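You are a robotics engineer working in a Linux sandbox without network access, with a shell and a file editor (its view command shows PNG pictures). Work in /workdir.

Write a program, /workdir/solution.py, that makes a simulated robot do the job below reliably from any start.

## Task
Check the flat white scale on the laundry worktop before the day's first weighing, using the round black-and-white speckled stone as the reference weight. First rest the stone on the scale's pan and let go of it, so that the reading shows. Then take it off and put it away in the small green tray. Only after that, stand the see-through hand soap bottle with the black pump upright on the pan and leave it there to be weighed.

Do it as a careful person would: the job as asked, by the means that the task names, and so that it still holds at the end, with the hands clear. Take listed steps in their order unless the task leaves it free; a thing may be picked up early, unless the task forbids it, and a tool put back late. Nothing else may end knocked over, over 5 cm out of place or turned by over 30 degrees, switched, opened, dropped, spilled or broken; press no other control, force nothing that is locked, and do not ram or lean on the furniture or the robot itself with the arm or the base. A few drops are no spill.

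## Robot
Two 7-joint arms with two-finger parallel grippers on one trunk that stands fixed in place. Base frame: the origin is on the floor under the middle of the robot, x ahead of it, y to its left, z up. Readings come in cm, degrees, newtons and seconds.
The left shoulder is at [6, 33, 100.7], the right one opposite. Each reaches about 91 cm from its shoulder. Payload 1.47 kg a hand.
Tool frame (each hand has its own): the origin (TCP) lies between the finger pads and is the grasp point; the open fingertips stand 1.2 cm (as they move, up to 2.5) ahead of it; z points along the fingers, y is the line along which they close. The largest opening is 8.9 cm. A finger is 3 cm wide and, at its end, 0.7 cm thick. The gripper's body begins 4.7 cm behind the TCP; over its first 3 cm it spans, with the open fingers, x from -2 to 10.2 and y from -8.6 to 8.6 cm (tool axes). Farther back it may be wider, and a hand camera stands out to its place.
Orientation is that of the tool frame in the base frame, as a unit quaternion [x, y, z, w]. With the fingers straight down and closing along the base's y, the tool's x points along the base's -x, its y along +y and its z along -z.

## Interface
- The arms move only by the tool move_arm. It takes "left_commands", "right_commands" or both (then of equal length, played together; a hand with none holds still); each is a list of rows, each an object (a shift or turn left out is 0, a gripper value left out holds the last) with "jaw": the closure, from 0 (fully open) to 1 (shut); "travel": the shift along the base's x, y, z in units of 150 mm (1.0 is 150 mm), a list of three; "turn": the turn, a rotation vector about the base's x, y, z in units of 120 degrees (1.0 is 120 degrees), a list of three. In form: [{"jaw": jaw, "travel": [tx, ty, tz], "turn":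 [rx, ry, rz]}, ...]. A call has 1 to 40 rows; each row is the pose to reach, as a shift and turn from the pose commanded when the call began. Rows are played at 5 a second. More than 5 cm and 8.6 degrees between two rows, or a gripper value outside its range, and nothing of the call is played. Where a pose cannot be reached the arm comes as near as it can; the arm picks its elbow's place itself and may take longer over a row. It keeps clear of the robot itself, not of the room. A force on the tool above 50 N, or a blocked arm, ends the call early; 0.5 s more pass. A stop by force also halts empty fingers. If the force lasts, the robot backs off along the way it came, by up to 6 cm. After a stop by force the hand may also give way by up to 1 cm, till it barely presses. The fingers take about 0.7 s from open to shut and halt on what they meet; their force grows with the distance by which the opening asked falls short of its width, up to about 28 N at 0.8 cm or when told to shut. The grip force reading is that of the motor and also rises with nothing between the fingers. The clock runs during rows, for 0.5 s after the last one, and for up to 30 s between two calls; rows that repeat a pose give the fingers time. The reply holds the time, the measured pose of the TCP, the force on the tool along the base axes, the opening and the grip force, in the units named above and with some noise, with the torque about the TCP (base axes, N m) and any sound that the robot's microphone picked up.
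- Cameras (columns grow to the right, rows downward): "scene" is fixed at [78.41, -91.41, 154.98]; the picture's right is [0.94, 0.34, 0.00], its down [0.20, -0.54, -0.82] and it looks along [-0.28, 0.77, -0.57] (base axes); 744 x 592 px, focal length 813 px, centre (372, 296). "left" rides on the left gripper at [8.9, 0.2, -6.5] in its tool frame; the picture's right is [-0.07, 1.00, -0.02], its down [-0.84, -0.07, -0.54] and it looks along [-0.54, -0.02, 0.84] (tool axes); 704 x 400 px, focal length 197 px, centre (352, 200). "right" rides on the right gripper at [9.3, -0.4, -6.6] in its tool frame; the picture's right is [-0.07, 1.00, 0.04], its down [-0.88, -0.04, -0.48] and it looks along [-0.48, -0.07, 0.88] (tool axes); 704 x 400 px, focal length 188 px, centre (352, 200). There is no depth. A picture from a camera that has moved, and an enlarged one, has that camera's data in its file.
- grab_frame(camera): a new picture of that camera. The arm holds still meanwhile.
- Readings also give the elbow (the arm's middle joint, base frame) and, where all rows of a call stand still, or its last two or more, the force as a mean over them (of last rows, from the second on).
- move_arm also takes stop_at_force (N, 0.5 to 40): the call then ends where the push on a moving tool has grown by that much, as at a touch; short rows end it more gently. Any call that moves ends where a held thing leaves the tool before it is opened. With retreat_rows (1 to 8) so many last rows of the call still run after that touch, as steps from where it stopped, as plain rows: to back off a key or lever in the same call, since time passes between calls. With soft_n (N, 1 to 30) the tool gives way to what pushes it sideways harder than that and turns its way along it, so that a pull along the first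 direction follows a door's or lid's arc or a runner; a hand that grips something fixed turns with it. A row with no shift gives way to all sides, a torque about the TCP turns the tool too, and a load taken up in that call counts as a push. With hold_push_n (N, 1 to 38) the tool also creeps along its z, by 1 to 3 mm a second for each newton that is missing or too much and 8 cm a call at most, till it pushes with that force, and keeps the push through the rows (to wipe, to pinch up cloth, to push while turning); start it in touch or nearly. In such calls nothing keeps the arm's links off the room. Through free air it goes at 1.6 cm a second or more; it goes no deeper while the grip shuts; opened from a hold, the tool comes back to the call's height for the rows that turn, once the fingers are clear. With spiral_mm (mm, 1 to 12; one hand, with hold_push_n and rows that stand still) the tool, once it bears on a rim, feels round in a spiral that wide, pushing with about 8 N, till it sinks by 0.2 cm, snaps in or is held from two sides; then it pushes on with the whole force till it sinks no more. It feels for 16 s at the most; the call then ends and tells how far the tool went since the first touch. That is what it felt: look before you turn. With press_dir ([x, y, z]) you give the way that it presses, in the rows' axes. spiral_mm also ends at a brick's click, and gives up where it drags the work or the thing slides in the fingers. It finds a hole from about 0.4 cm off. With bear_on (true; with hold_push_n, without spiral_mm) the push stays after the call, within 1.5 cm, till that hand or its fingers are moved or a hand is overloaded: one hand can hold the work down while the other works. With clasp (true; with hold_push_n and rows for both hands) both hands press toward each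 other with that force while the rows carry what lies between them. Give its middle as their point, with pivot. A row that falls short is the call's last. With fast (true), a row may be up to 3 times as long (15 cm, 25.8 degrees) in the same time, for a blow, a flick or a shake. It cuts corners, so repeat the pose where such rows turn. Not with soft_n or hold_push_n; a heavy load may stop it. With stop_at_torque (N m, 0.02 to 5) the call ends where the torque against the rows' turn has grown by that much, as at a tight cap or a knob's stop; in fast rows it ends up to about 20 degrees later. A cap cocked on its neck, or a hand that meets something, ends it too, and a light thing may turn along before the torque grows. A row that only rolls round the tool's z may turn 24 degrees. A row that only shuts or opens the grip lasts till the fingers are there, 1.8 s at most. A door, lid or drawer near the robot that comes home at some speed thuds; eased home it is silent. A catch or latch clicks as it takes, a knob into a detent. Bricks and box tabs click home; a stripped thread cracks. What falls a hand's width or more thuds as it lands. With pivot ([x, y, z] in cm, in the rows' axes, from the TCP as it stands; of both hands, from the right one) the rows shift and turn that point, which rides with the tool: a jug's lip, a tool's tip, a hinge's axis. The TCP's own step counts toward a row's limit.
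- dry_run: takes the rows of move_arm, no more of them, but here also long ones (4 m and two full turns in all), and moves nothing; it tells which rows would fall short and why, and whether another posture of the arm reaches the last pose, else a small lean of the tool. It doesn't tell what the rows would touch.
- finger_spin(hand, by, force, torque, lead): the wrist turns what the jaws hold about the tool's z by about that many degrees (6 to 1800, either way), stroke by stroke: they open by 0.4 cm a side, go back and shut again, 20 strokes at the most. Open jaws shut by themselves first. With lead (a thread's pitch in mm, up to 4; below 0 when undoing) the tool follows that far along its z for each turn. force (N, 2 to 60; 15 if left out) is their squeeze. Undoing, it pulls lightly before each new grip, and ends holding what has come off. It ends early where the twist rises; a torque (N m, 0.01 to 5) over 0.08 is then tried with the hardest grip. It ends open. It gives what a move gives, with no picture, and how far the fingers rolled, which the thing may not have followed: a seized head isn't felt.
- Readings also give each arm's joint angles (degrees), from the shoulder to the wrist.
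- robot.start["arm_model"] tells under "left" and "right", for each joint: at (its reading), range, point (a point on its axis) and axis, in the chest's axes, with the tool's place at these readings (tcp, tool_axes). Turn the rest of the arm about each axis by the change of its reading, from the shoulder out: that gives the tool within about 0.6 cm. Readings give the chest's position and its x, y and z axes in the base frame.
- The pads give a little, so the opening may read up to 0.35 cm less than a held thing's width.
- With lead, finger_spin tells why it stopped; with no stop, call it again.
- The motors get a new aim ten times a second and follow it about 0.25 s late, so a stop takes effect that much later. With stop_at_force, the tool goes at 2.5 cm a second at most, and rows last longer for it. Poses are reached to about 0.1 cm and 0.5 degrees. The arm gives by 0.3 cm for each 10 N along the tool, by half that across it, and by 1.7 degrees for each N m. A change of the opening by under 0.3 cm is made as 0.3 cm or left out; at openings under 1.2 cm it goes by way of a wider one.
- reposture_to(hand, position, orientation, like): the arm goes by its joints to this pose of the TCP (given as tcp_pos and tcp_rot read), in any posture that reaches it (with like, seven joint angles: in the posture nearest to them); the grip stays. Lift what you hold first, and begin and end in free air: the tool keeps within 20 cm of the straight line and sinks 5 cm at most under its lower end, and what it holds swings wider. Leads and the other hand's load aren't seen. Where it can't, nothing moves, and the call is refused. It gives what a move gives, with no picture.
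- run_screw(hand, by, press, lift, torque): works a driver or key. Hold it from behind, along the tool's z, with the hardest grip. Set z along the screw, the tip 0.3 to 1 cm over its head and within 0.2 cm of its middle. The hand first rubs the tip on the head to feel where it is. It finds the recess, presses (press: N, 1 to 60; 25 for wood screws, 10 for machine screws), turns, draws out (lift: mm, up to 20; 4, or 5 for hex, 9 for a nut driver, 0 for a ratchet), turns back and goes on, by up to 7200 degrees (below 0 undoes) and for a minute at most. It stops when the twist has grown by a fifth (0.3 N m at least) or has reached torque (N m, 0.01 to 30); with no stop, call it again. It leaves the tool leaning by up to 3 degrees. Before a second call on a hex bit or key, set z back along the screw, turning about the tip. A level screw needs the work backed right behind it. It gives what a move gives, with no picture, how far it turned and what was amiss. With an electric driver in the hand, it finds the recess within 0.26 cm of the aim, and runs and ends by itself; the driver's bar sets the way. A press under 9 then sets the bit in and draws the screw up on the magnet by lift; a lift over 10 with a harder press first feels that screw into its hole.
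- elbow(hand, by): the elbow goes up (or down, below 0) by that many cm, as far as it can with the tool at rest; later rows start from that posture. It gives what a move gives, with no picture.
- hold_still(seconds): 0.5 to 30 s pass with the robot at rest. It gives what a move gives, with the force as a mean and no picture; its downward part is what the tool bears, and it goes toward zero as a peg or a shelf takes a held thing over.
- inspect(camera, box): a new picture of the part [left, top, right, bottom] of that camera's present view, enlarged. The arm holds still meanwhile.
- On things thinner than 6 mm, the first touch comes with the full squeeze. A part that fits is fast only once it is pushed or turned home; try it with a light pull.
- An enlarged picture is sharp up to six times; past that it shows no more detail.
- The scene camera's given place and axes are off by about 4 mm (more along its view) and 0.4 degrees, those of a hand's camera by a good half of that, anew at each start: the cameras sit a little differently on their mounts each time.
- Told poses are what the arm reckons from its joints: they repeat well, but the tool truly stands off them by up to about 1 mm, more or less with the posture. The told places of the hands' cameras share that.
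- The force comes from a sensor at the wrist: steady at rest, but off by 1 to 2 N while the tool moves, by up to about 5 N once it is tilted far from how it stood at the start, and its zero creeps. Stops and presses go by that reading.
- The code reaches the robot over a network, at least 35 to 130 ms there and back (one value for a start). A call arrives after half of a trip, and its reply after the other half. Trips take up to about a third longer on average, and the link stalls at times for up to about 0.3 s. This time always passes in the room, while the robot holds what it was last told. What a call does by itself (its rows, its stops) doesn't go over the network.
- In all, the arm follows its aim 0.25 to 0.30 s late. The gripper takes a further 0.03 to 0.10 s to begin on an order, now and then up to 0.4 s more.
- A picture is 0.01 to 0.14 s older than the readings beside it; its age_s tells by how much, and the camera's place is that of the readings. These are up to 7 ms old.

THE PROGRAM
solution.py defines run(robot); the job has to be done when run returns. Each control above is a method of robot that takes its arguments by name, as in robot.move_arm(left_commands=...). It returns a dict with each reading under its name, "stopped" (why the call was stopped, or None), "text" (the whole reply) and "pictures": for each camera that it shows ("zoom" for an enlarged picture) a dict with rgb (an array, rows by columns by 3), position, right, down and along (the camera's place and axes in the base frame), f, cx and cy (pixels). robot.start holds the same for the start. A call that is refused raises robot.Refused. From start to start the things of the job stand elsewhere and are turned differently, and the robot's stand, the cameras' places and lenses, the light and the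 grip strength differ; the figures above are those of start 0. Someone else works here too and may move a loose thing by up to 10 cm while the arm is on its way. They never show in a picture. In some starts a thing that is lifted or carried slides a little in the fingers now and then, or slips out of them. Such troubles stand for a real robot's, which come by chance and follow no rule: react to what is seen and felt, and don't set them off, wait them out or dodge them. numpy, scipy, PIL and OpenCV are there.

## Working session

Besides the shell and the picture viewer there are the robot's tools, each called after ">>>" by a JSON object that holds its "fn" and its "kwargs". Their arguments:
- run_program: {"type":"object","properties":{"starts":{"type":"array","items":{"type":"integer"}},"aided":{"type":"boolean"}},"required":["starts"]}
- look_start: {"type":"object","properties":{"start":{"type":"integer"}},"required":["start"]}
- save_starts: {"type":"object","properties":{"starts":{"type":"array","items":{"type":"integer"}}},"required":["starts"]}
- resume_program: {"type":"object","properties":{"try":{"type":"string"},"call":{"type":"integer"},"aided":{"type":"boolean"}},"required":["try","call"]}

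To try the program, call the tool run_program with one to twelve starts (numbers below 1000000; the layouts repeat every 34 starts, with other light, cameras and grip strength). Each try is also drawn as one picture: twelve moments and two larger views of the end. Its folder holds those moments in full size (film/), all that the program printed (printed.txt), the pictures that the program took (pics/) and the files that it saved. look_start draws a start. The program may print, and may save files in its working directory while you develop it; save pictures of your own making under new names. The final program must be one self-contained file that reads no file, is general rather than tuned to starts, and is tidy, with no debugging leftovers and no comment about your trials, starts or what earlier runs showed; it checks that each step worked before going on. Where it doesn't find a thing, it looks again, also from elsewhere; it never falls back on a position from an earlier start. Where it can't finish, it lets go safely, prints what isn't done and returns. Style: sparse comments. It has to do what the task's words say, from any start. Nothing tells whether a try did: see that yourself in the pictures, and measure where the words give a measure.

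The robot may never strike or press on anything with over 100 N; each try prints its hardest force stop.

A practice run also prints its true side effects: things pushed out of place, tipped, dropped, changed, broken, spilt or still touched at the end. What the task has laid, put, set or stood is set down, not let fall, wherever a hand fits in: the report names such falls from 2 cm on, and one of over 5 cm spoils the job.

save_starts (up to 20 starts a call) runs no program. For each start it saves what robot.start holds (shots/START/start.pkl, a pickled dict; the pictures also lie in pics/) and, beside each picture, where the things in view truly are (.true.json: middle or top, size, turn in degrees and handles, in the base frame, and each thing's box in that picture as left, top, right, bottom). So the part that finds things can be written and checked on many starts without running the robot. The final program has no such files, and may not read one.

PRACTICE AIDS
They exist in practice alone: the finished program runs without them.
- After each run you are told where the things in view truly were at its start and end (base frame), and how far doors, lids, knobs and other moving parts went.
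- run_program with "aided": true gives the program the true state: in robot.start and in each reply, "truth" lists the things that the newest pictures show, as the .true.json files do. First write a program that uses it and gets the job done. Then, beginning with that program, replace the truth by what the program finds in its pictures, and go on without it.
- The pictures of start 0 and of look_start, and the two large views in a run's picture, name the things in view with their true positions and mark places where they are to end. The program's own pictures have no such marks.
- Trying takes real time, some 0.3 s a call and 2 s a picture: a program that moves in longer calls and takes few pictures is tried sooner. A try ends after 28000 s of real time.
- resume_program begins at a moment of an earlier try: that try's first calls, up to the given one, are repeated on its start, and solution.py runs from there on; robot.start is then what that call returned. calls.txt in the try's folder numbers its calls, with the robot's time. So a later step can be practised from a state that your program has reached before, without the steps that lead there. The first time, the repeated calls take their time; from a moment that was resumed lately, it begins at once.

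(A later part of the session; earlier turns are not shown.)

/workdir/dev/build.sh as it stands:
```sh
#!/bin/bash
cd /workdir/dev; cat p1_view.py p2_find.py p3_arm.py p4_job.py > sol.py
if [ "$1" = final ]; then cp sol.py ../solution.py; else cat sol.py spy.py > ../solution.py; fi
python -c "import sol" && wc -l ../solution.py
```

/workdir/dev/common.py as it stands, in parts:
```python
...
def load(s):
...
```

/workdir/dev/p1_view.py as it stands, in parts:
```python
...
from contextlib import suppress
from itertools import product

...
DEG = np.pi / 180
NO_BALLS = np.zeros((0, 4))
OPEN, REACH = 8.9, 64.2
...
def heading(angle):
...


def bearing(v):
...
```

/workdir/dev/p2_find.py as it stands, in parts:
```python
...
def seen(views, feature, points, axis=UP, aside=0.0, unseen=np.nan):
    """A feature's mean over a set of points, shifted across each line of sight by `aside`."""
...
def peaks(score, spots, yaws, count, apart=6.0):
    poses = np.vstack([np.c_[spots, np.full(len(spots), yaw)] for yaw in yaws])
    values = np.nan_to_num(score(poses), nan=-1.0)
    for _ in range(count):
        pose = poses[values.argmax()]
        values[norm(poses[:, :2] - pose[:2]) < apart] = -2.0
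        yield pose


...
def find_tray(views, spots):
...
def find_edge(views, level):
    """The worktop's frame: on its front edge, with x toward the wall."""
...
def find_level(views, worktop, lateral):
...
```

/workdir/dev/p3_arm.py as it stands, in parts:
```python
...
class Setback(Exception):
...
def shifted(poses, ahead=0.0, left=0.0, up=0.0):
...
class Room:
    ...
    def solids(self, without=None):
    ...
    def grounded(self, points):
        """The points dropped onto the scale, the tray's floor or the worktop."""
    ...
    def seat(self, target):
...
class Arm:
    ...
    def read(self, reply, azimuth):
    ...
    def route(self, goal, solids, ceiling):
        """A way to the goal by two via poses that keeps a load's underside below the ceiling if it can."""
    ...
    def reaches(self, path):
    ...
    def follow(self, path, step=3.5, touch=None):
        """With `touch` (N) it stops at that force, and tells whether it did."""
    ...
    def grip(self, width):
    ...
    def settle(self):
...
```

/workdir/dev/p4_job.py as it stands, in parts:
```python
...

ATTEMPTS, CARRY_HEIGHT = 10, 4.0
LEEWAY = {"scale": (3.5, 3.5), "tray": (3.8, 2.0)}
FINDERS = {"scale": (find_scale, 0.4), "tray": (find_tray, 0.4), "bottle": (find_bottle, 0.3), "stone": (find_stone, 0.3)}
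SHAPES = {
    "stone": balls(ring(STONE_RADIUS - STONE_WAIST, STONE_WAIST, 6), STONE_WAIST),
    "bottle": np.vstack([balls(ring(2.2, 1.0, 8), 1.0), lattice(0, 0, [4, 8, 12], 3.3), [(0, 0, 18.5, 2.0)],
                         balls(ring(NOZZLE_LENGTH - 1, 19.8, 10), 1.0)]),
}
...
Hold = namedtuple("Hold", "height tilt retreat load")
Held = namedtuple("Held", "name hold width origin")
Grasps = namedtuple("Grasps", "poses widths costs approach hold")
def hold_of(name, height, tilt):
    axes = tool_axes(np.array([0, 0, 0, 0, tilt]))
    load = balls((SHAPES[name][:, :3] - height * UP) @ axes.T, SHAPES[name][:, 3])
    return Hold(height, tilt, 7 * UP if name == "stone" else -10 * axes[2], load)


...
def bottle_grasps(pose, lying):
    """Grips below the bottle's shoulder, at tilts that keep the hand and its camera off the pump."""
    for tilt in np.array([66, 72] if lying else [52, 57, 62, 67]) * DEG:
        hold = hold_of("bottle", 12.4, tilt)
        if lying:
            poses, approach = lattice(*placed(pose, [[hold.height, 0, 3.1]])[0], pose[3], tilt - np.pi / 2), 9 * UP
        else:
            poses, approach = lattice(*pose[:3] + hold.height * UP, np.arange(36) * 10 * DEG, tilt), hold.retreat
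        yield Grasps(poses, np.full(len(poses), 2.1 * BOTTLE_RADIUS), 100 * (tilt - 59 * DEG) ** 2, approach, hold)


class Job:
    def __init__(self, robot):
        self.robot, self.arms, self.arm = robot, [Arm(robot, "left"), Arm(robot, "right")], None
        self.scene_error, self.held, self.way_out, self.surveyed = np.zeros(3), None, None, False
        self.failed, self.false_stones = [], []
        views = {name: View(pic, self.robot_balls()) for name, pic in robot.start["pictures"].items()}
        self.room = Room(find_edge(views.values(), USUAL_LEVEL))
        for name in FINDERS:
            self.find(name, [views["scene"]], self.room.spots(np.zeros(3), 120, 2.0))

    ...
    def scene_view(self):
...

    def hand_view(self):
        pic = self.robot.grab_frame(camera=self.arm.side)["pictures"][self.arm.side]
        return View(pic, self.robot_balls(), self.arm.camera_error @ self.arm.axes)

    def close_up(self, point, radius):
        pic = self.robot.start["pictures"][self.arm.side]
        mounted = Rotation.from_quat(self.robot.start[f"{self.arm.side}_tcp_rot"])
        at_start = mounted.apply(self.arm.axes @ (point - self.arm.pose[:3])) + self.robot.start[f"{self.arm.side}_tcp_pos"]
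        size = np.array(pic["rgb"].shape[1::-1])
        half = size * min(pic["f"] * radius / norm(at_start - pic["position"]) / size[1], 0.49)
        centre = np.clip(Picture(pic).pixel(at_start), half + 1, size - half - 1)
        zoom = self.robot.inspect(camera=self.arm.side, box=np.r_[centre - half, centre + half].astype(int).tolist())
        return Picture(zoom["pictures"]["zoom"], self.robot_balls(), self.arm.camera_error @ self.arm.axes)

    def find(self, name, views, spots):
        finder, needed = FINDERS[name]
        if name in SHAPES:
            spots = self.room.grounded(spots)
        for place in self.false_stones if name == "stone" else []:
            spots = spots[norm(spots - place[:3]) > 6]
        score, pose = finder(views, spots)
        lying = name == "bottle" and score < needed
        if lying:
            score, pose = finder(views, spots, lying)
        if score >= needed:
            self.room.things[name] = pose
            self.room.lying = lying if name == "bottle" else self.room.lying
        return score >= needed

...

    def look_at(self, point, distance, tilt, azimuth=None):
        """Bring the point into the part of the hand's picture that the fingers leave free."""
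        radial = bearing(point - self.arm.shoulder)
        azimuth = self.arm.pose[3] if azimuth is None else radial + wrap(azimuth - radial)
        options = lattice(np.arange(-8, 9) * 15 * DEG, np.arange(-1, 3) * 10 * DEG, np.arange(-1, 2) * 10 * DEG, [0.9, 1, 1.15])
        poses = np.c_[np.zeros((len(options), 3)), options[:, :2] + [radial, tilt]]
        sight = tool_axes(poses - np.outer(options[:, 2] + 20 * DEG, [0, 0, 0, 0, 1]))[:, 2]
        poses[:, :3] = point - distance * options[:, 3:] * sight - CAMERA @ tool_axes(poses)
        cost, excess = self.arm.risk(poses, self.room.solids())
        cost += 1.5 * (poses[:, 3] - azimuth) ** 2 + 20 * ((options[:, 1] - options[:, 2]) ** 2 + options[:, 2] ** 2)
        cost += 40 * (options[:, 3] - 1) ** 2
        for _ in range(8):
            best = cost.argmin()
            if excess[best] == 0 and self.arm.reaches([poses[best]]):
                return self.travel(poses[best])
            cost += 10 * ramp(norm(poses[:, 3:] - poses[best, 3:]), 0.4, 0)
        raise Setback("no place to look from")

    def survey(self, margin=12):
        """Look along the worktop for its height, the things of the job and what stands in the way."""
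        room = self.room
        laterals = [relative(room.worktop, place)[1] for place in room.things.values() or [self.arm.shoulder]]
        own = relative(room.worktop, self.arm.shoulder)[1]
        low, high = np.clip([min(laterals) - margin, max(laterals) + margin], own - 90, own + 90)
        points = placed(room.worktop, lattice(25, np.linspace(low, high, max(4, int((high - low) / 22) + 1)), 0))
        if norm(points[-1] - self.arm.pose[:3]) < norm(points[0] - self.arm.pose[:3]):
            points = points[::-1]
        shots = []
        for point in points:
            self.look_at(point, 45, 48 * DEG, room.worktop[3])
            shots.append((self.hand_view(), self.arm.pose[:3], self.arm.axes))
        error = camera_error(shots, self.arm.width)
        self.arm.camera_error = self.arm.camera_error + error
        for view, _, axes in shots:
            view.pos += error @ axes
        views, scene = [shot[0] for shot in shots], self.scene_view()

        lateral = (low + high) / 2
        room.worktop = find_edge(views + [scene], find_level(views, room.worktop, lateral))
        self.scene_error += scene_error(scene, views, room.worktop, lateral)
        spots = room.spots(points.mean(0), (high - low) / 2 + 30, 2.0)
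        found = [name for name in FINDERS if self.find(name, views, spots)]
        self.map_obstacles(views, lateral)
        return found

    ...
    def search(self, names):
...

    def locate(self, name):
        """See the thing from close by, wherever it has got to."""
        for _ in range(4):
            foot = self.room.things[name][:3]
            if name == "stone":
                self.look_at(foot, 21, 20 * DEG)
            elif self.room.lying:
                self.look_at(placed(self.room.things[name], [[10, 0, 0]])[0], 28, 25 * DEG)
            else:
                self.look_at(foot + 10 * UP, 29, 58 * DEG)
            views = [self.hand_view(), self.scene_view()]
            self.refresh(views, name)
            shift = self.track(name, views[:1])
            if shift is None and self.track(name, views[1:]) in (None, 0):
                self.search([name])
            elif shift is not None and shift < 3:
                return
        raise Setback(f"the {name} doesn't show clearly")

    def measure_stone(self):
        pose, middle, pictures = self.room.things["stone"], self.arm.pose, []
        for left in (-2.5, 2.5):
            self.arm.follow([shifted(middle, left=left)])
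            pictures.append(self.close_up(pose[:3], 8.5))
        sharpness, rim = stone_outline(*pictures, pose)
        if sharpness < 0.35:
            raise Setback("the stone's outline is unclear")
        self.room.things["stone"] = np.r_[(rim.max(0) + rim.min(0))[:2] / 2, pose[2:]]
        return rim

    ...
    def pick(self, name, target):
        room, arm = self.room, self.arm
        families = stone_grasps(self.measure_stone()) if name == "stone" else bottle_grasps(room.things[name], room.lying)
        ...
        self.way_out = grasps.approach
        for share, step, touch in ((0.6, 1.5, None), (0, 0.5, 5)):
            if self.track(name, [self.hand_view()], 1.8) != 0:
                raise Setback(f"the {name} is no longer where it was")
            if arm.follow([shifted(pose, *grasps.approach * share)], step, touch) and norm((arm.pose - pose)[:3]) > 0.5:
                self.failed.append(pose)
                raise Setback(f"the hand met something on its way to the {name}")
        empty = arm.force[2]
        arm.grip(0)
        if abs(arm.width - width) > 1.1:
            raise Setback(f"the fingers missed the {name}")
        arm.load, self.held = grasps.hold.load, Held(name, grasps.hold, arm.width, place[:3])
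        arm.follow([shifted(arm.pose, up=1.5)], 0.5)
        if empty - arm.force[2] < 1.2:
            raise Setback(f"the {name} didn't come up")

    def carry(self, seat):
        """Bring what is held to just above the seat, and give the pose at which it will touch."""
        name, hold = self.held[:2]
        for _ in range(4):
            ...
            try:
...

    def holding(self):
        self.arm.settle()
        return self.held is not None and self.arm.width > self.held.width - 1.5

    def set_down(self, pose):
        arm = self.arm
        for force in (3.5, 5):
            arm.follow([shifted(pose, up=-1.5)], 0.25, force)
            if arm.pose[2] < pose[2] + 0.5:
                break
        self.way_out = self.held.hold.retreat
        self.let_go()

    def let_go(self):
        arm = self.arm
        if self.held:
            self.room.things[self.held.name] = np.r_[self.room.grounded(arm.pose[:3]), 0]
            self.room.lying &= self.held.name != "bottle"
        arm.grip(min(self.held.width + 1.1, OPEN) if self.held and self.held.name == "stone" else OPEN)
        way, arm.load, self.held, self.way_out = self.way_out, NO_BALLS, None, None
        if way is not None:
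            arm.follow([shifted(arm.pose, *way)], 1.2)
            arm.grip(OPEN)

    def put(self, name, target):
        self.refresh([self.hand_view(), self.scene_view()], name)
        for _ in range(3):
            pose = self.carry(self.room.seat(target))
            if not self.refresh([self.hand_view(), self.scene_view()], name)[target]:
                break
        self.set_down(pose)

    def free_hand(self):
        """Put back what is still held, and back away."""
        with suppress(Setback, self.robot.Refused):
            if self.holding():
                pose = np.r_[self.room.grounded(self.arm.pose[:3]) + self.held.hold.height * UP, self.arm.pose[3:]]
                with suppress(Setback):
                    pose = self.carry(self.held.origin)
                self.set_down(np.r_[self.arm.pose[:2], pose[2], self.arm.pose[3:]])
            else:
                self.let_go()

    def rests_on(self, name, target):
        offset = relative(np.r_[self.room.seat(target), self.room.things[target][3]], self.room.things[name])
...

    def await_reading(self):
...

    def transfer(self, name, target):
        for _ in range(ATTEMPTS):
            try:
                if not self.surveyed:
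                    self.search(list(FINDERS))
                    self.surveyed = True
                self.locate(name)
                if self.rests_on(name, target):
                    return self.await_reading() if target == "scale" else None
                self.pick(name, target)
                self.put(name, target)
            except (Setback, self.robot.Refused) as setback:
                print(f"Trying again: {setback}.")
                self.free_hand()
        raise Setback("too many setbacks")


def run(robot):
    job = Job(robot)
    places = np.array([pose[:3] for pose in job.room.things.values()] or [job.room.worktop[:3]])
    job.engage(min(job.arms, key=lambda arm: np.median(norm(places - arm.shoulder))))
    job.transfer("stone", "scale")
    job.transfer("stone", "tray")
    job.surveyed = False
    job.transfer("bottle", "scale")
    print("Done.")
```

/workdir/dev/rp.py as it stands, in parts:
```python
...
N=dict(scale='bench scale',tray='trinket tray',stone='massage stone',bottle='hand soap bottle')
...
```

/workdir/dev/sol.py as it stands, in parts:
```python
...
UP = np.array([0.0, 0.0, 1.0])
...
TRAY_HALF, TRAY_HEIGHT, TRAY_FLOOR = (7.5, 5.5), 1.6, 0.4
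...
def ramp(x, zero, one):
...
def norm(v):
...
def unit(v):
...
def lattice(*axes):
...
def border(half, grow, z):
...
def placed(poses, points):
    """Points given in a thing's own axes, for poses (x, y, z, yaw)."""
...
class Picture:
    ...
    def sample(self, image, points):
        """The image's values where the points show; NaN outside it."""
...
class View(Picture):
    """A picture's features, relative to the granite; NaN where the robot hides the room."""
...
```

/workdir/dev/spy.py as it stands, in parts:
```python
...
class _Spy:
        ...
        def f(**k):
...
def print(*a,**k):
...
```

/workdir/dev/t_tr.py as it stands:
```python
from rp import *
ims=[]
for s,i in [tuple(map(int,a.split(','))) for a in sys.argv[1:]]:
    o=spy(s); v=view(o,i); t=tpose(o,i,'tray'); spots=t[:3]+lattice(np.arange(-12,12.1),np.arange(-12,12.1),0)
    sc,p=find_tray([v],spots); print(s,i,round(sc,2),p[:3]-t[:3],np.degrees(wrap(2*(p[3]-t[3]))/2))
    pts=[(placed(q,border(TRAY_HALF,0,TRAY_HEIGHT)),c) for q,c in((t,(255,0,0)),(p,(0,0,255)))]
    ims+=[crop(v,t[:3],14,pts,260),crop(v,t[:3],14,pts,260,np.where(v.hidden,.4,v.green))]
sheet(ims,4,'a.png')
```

View /workdir/dev/a.png

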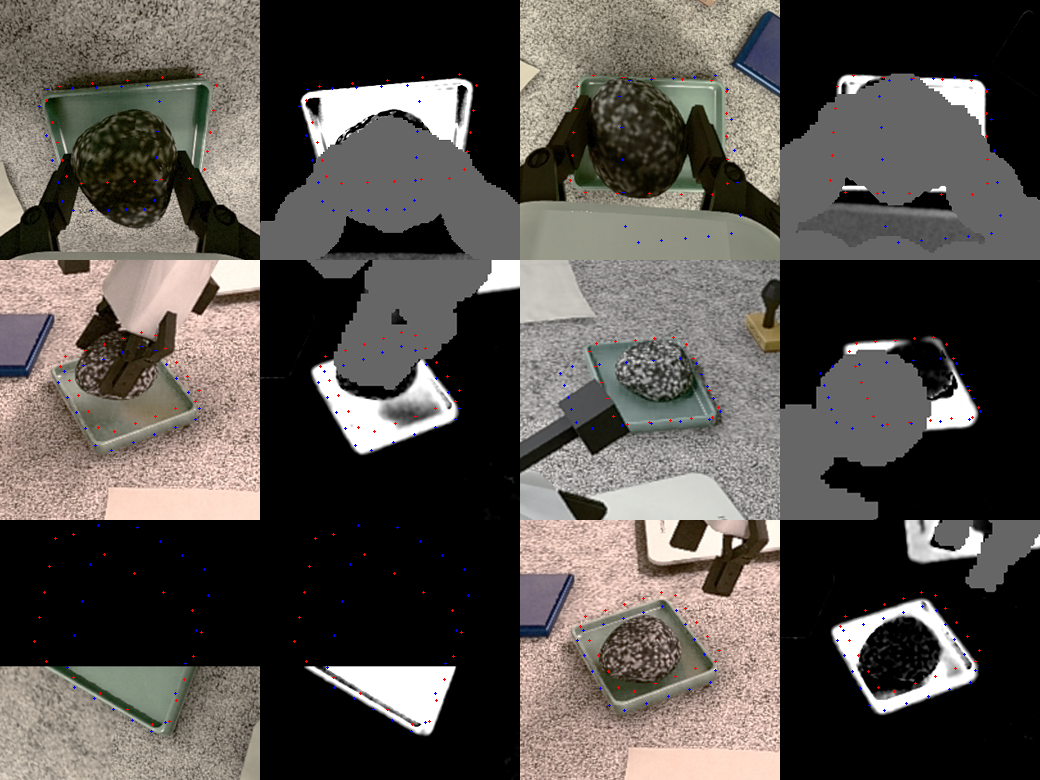

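```bash
cd /workdir/dev && cat common.py | head -40; cat > t_reg.py <<'E'
from rp import *
R=[]
for s in range(0,40):
    d,T=load(s); T=T['scene'] if isinstance(T,dict) and 'scene' in T else T
    v=View(d['pictures']['scene']); E=[];P=[]
    for n,(f,*_) in FINDERS.items():
        t=T.get(N[n]) if isinstance(T,dict) else next((t for t in T if t['name']==N[n]),None)
        if t is None: continue
        c=np.r_[t['centre'][:2],t['foot_top_z'][0]]; sc,p=f([v],c+lattice(np.arange(-8,8.1),np.arange(-8,8.1),0))
        if sc>0.4: E.append(p[:3]-c); P.append(c)
    E=np.array(E);P=np.array(P)
    # angular: error as turn of the camera
    a=np.median(np.cross(unit(P+E-v.pos),unit(P-v.pos)),0); r=Rotation.from_rotvec(a).apply(P+E-v.pos); Q=v.pos+r*((P[:,2]-v.pos[2])/r[:,2])[:,None]
    R.append((len(E),norm(E).max(),norm(E-np.median(E,0)).max(),norm(Q-P).max()))
np.set_printoptions(precision=2); print(np.percentile(R,[0,50,75,90,100],axis=0))
E
python t_reg.py; python t_sc.py 014
```

```text
import pickle, json, numpy as np, cv2, glob, os
def load(s):
    d=pickle.load(open(f'/workdir/shots/{s}/start.pkl','rb'))
    T={}
    for c in ('left','right','scene'):
        for t in json.load(open(f'/workdir/shots/{s}/pics/000_{c}.true.json'))['things']:
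            T[t['name']]=t
    return d,T
def sheet(ims,cols,path,scale=1):
    h=max(i.shape[0] for i in ims); w=max(i.shape[1] for i in ims)
    rows=(len(ims)+cols-1)//cols
    S=np.zeros((rows*h,cols*w,3),np.uint8)
    for k,i in enumerate(ims):
        if i.ndim==2: i=np.dstack([i]*3)
        S[k//cols*h:k//cols*h+i.shape[0],k%cols*w:k%cols*w+i.shape[1]]=i
    if scale!=1: S=cv2.resize(S,None,fx=scale,fy=scale,interpolation=cv2.INTER_AREA if scale<1 else cv2.INTER_CUBIC)
    cv2.imwrite(path,S[...,::-1])
def tri(pics,uvs):
    A=np.zeros((3,3)); b=np.zeros(3)
    for c,(u,v) in zip(pics,uvs):
        r=c['along']+c['right']*(u-c['cx'])/c['f']+c['down']*(v-c['cy'])/c['f']; r/=np.linalg.norm(r)
        M=np.eye(3)-np.outer(r,r); A+=M; b+=M@c['position']
    return np.linalg.solve(A,b)
def surveys():
    out={}
    for f in sorted(glob.glob('/workdir/runs/*/survey.pkl')):
        o=pickle.load(open(f,'rb')); o['P']={k:p for k,p,_ in o['pics']}; o['R']={k:r for k,p,r in o['pics']}
        o['T']={t['name']:t for t in o['truth']}; o['z']=o['T']['massage stone']['foot_top_z'][0]
        out[int(f.split('start')[-1].split('/')[0])]=o
    return out
[[3.   0.38 0.2  0.2 ]
 [4.   1.22 0.7  0.66]
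 [4.   1.61 1.05 0.97]
 [4.   2.4  1.86 1.34]
 [4.   4.64 2.97 2.95]]
2 lvl 0.15 scene 11.0 [0.  0.2] 17971:0.15(22) 21454:-0.05(16) 20805:0.20(22)
2 lvl 0.25 scene 10.1 [-0.2  0. ] 19692:-0.20(21) 21174:0.40(15) 19196:0.25(21)
3 lvl 0.00 scene 6.9 [0.  3.8] 17626:-0.20(19) 19218:0.25(27) 19548:-0.25(20)
3 lvl 0.00 scene 7.6 [0.  2.8] 15572:-0.10(19) 16490:0.10(24) 16036:0.00(24)
4 lvl 0.00 scene 10.7 [-0.5  0.8] 20638:0.10(14) 14553:0.10(35) 19522:-0.40(15)
4 lvl 0.00 scene 10.8 [-0.5  0.8] 14673:-0.35(18) 18927:-0.40(15) 15143:0.15(36) 16869:0.05(15)
4 lvl 0.40 scene 10.7 [-0.5  0.5] 14977:0.05(10) 18630:0.05(14) 12064:0.45(35)
5 lvl 0.00 scene 7.8 [ 0.2 -0.5] 19186:0.00(26) 21302:0.05(26) 16261:-0.05(22)
5 lvl 0.05 scene 8.7 [ 0.2 -0.5] 18693:-0.05(21) 20665:0.15(18) 18922:0.05(29)
6 lvl -0.05 scene 6.4 [0.5 1. ] 13735:0.05(22) 15211:-0.05(15) 15402:-0.25(16)
6 lvl 0.10 scene 7.2 [0.5 1. ] 15164:-0.30(17) 13429:-0.15(15) 13962:0.25(25)
6 lvl 0.25 scene 8.0 [0.5 1.2] 15263:0.25(26) 15355:-0.05(16) 14022:0.40(17) 9034:0.10(15)
7 lvl 0.15 scene 9.6 [0.8 1. ] 21345:0.10(22) 23103:0.20(15) 17663:0.00(17)
7 lvl 0.10 scene 10.5 [0.8 0.8] 18196:0.10(16) 22507:0.00(14) 20363:0.10(24)
```

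```bash
cd /workdir/dev && cat > ed.py <<'E'
def sub(f,a,b):
    s=open(f).read(); assert s.count(a)==1,(f,a,s.count(a)); open(f,'w').write(s.replace(a,b))
def between(f,a,b,new):
    s=open(f).read(); i=s.index(a); j=s.index(b,i) if b else len(s); open(f,'w').write(s[:i]+new+s[j:])
E
python - <<'E'
from ed import *
between('p2_find.py','def seen(','        total, count =','''def seen(views, feature, points, axis=UP, aside=0.0, unseen=np.nan, depth=0.0):
    """A feature's mean over a set of points, shifted across each line of sight by `aside`.

    With `depth`, it counts only where it also shows that far below the point.
    """
    total = count = 0
    for view in views:
        at = points + aside * unit(np.cross(axis, points[..., :1, :] - view.pos)) if aside else points
        value = np.min([view.sample(getattr(view, feature), at - drop * UP) for drop in {0.0, depth}], 0)
''')
between('p2_find.py','def find_tray(','    guesses = peaks(lambda poses: score','''def find_tray(views, spots):
    def score(poses, margin=0.5):
        def part(feature, points):
            return seen(views, feature, placed(poses, points + TRAY_HEIGHT * UP), depth=TRAY_HEIGHT - 0.2)
        inner = np.vstack([border(TRAY_HALF, -margin, 0), lattice([-5.5, 5.5], [-2.5, 2.5], 0)])
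        step = part("green", inner) - part("green", border(TRAY_HALF, margin, 0))
        return step * ramp(part("rough", border(TRAY_HALF, 2.0, 0)), 0.1, 0.4)

''')
E
./build.sh; python t_re.py tray 013 014;python t_tr.py 1,29 3,29 3,30 1,39 1,21 3,32
```

```text
1085 ../solution.py
startS 7 score [0.6  0.61 0.89] low 0 fw 0.67±1.27 lat 0.30±0.73 worst [(1, 0, 0.96, 2.0), (3, 0, 0.97, 2.0), (7, 0, 0.6, 2.0)] lowest [(7, 0), (6, 0), (5, 0)]
survey 16 score [0.72 0.73 0.81] low 0 fw 0.09±0.27 lat 0.15±0.15 worst [(1, 3, 0.92, 0.6), (6, 3, 0.81, 0.5), (4, 8, 0.89, 0.5)] lowest [(5, 33), (6, 41), (6, 46)]
locate 60 score [0.02 0.39 0.73] low 6 fw 0.04±0.28 lat 0.08±0.38 worst [(1, 21, 0.95, 2.3), (1, 18, 0.92, 0.9), (5, 8, 0.84, 0.7)] lowest [(1, 8), (3, 21), (6, 16)]
locateS 60 score [0.3  0.52 0.7 ] low 3 fw -0.09±0.64 lat 0.14±0.40 worst [(1, 39, 0.65, 2.9), (1, 19, 0.76, 1.7), (3, 9, 0.98, 1.5)] lowest [(1, 22), (6, 40), (7, 32)]
put 42 score [-1.   -1.    0.66] low 18 fw -0.17±0.99 lat -0.26±1.22 worst [(3, 27, 0.47, 5.6), (1, 29, 0.85, 2.7), (3, 29, 0.59, 2.5)] lowest [(1, 42), (2, 44), (4, 50)]
putS 42 score [0.   0.25 0.74] low 6 fw -0.26±1.31 lat 0.31±1.48 worst [(7, 49, 0.46, 11.2), (3, 30, 0.89, 1.6), (5, 30, 0.73, 1.6)] lowest [(1, 43), (1, 45), (1, 28)]
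1 29 0.82 [-0.1  0.6  0. ] 1.851408268259388
3 29 0.37 [0.2 0.9 0. ] 58.562253229215045
3 30 0.89 [0.2 1.5 0. ] -0.578310078088723
1 39 0.49 [-1.4  0.9  0. ] 74.31324031235484
1 21 0.97 [-0.6 -2.1  0. ] -89.00802842443683
3 32 0.71 [0.7 1.6 0. ] -1.4377467707849396
```

```bash
cd /workdir/dev && python - <<'E'
from ed import *
f='p4_job.py'
sub('p1_view.py','from itertools import product','from functools import cache\nfrom itertools import product')
sub('p2_find.py','''    for _ in range(count):
        pose = poses''','''    for _ in range(min(count, len(spots))):
        pose = poses''')
between(f,'ATTEMPTS,','SHAPES = {','''STEPS = [("stone", "scale"), ("stone", "tray"), ("bottle", "scale")]
ATTEMPTS, CARRY_HEIGHT = 10, 4.0
LEEWAY = {"scale": (3.5, 3.5), "tray": (3.8, 2.0)}
FINDERS = {"scale": (find_scale, 0.4), "tray": (find_tray, 0.45), "bottle": (find_bottle, 0.3), "stone": (find_stone, 0.5)}
''')
sub(f,'"name hold width origin"','"name hold width lift origin"')
sub(f,'7 * UP if name == "stone" else -10 * axes[2], load)','np.array([0, 0, 7] if name == "stone" else [-9, 0, 2.5]), load)')
sub(f,'''            poses, approach = lattice(*placed(pose, [[hold.height, 0, 3.1]])[0], pose[3], tilt - np.pi / 2), 9 * UP
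        else:
            poses, approach = lattice(*pose[:3] + hold.height * UP, np.arange(36) * 10 * DEG, tilt), hold.retreat
''','''            poses, approach = lattice(*placed(pose, [[hold.height, 0, 3.1]])[0], pose[3], tilt - np.pi / 2), 9 * UP
        else:
            poses = lattice(*pose[:3] + hold.height * UP, np.arange(36) * 10 * DEG, tilt)
            approach = 10 * np.array([-np.sin(tilt), 0, np.cos(tilt)])
''')
sub(f,'self.failed, self.false_stones = [], []','self.failed, self.levels = [], []')
sub(f,'''    def hand_view(self):
''','''    def hand_view(self):
        self.arm.settle()
''')
sub(f,'''    def close_up(self, point, radius):
''','''    def close_up(self, point, radius):
        self.arm.settle()
''')
between(f,'    def find(self','    def look_at','''    def find(self, name, views, spots, doubt=0.0):
        """Note where the thing is; its last place gives way only to a clearly better one."""
        room, (finder, needed) = self.room, FINDERS[name]
        spots = room.grounded(spots) if name in SHAPES else spots
        for lying in [(), (True,)] if name == "bottle" and not doubt else [()]:
            score, pose = finder(views, spots, *lying)
            if name in room.things and norm((pose - room.things[name])[:2]) > 1.5:
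                kept = finder(views, spots[[norm(spots - room.things[name][:3]).argmin()]], *lying)
                score, pose = kept if kept[0] > max(score - 0.15, needed) else (score, pose)
            if score >= needed + doubt:
                room.things[name] = pose
                room.lying = bool(lying) if name == "bottle" else room.lying
                return True
        return False

    def track(self, name, view, tolerance=0.0, doubt=0.0):
        """How far the thing is from where it was last seen; None if it doesn't show near there."""
        before = self.room.things[name]
        if not self.find(name, [view], self.room.spots(before, 14, 1.0), doubt):
            return None
        shift = norm((self.room.things[name] - before)[:2])
        if shift < tolerance:
            self.room.things[name] = before
        return shift * (shift >= tolerance)

    def refresh(self, view, but):
        """Follow the other things, with the scene camera where the hand's view misses them."""
        shifts, scene = {}, cache(self.scene_view)
        for name in (name for name in FINDERS if name != but):
            shifts[name] = self.track(name, view, 1.5, 0.15)
            if shifts[name] is None:
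                shifts[name] = self.track(name, scene(), 3.0, 0.2)
        return shifts

    def travel(self, goal):
        path = self.arm.route(goal, self.room.solids(self.held and self.held.name), self.room.worktop[2] + CARRY_HEIGHT)
        if not self.arm.reaches(path):
            raise Setback("the way is out of the arm's reach")
        if not self.held:
            self.arm.follow(path)
        elif self.arm.follow(path, 1.0, touch=6):
            raise Setback(f"the {self.held.name} met something")

    def engage(self, arm):
        """Park the other arm, and turn this one's camera away from the robot."""
        idle, high = next(other for other in self.arms if other is not arm), self.room.worktop[2] + 30
        outward = np.sign(idle.shoulder[1]) * 30 * DEG
        parked = np.r_[idle.shoulder + 27 * heading(outward) + 21 * UP, outward, 0]
        if self.arm:
            self.travel(parked)
        else:
            parked[3] += idle.pose[3] - bearing(idle.pose[:3] - idle.shoulder)
            with suppress(Setback):
                idle.follow([shifted(idle.pose, up=max(high - idle.pose[2], 0)), parked])
        self.arm, self.surveyed = arm, False
        raised = shifted(arm.pose, up=max(high - 1 - arm.pose[2], 0))
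        with suppress(Setback):
            arm.follow([raised, np.r_[raised[:3], bearing(raised[:3] - arm.shoulder), 0]])

    def nearest_arm(self, places):
        return min(self.arms, key=lambda arm: np.median(norm(np.array(places)[:, :3] - arm.shoulder)))

''')
sub(f,'''            self.look_at(point, 45, 48 * DEG, room.worktop[3])
            shots.append((self.hand_view(), self.arm.pose[:3], self.arm.axes))
''','''            with suppress(Setback):
                self.look_at(point, 45, 48 * DEG, room.worktop[3])
                shots.append((self.hand_view(), self.arm.pose[:3], self.arm.axes))
        if len(shots) < 2:
            raise Setback("no view of the worktop")
''')
sub(f,'''        room.worktop = find_edge(views + [scene], find_level(views, room.worktop, lateral))
''','''        self.levels.append(find_level(views, room.worktop, lateral))
        room.worktop = find_edge(views + [scene], np.median(self.levels))
''')
between(f,'    def locate(','    def measure_stone','''    def locate(self, name):
        """See the thing from close by, wherever it has got to."""
        for _ in range(4):
            pose = self.room.things[name]
            try:
                if name == "stone":
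                    self.look_at(pose[:3], 21, 20 * DEG)
                elif self.room.lying:
                    self.look_at(placed(pose, [[10, 0, 0]])[0], 28, 25 * DEG)
                else:
                    self.look_at(pose[:3] + 10 * UP, 29, 58 * DEG)
            except Setback:
                if self.nearest_arm([pose]) is not self.arm:
                    self.engage(self.nearest_arm([pose]))
                raise
            view = self.hand_view()
            self.refresh(view, name)
            shift = self.track(name, view)
            if shift is None and not self.track(name, self.scene_view(), 3.0):
                self.search([name])
            elif shift is not None and shift < 3:
                return
        raise Setback(f"the {name} doesn't show clearly")

''')
between(f,'        for share, step, touch in','    def carry(','''        for share, step, touch in ((0.6, 1.5, None), (0, 0.5, 5)):
            shift = self.track(name, self.hand_view(), 1.8 * (name == "stone"))
            if shift is None or shift >= 1.8:
                raise Setback(f"the {name} is no longer where it was")
            aim = shifted(pose, *grasps.approach * share) + np.r_[(room.things[name] - place)[:2], 0, 0, 0]
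            if arm.follow([aim], step, touch) and norm((arm.pose - aim)[:3]) > 0.5:
                self.failed.append(pose)
                raise Setback(f"the hand met something on its way to the {name}")
        empty = arm.force[2]
        arm.grip(0)
        if abs(arm.width - width) > 1.1:
            raise Setback(f"the fingers missed the {name}")
        arm.load, self.held = grasps.hold.load, Held(name, grasps.hold, arm.width, empty, place[:3])
        arm.follow([shifted(arm.pose, up=1.5)], 0.5)
        if empty - arm.force[2] < 1.2:
            raise Setback(f"the {name} didn't come up")

''')
between(f,'    def holding(','    def rests_on','''    def holding(self):
        """Whether a thing is in the fingers and hasn't slid down onto something."""
        self.arm.settle()
        return self.held and self.arm.width > self.held.width - 1.5 and self.arm.force[2] < self.held.lift + 4

    def set_down(self, pose):
        arm = self.arm
        for force in (3.5, 5):
            arm.follow([shifted(pose, up=-1.5)], 0.25, force)
            if arm.pose[2] < pose[2] + 0.5 or not self.holding():
                break
        self.let_go()

    def let_go(self):
        arm, held = self.arm, self.held
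        if held:
            self.room.things[held.name] = np.r_[self.room.grounded(arm.pose[:3]), 0]
            self.room.lying &= held.name != "bottle"
            self.way_out = held.hold.retreat if abs(arm.pose[4] - held.hold.tilt) < 0.5 else 9 * UP
        arm.grip(min(held.width + 1.1, OPEN) if held and held.name == "stone" else OPEN)
        way, arm.load, self.held, self.way_out = self.way_out, NO_BALLS, None, None
        if way is not None:
            arm.follow([shifted(arm.pose, *way)], 1.2)
            arm.grip(OPEN)

    def put(self, name, target):
        self.refresh(self.hand_view(), name)
        for _ in range(3):
            pose = self.carry(self.room.seat(target))
            if not self.holding():
                raise Setback(f"the {name} slipped from the fingers")
            if not self.refresh(self.hand_view(), name)[target]:
                break
        self.set_down(pose)

    def free_hand(self):
        """Put back what is still held, and back away."""
        with suppress(Setback, self.robot.Refused):
            if self.holding():
                self.carry(self.held.origin)
        with suppress(Setback, self.robot.Refused):
            if self.holding():
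                self.set_down(np.r_[self.room.grounded(self.arm.pose[:3]) + self.held.hold.height * UP, self.arm.pose[3:]])
            else:
                self.let_go()

''')
between(f,'    def transfer(',None,'''    def transfer(self, name, target):
        self.surveyed &= name != "bottle"
        for _ in range(ATTEMPTS):
            try:
                if not self.surveyed:
                    self.search(list(FINDERS))
                    self.surveyed = True
                self.locate(name)
                if self.rests_on(name, target):
                    return self.await_reading() if target == "scale" else None
                self.pick(name, target)
                self.put(name, target)
            except (Setback, self.robot.Refused) as setback:
                print(f"Trying again: {setback}.")
                self.free_hand()
        raise Setback("too many setbacks")


def run(robot):
    job, steps = Job(robot), list(STEPS)
    try:
        job.engage(job.nearest_arm([*job.room.things.values()] or [job.room.worktop]))
        for _ in range(len(STEPS) + 2):
            job.transfer(*steps[0])
            steps = steps[1:] or [step for step in STEPS[1:] if not job.rests_on(*step)]
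            if not steps:
                return print("Done.")
    except (Setback, robot.Refused) as setback:
        print(f"Giving up: {setback}.")
    print("Not done:", ", ".join(f"{name} to the {target}" for name, target in steps))
''')
E
./build.sh
```

```text
1122 ../solution.py
```

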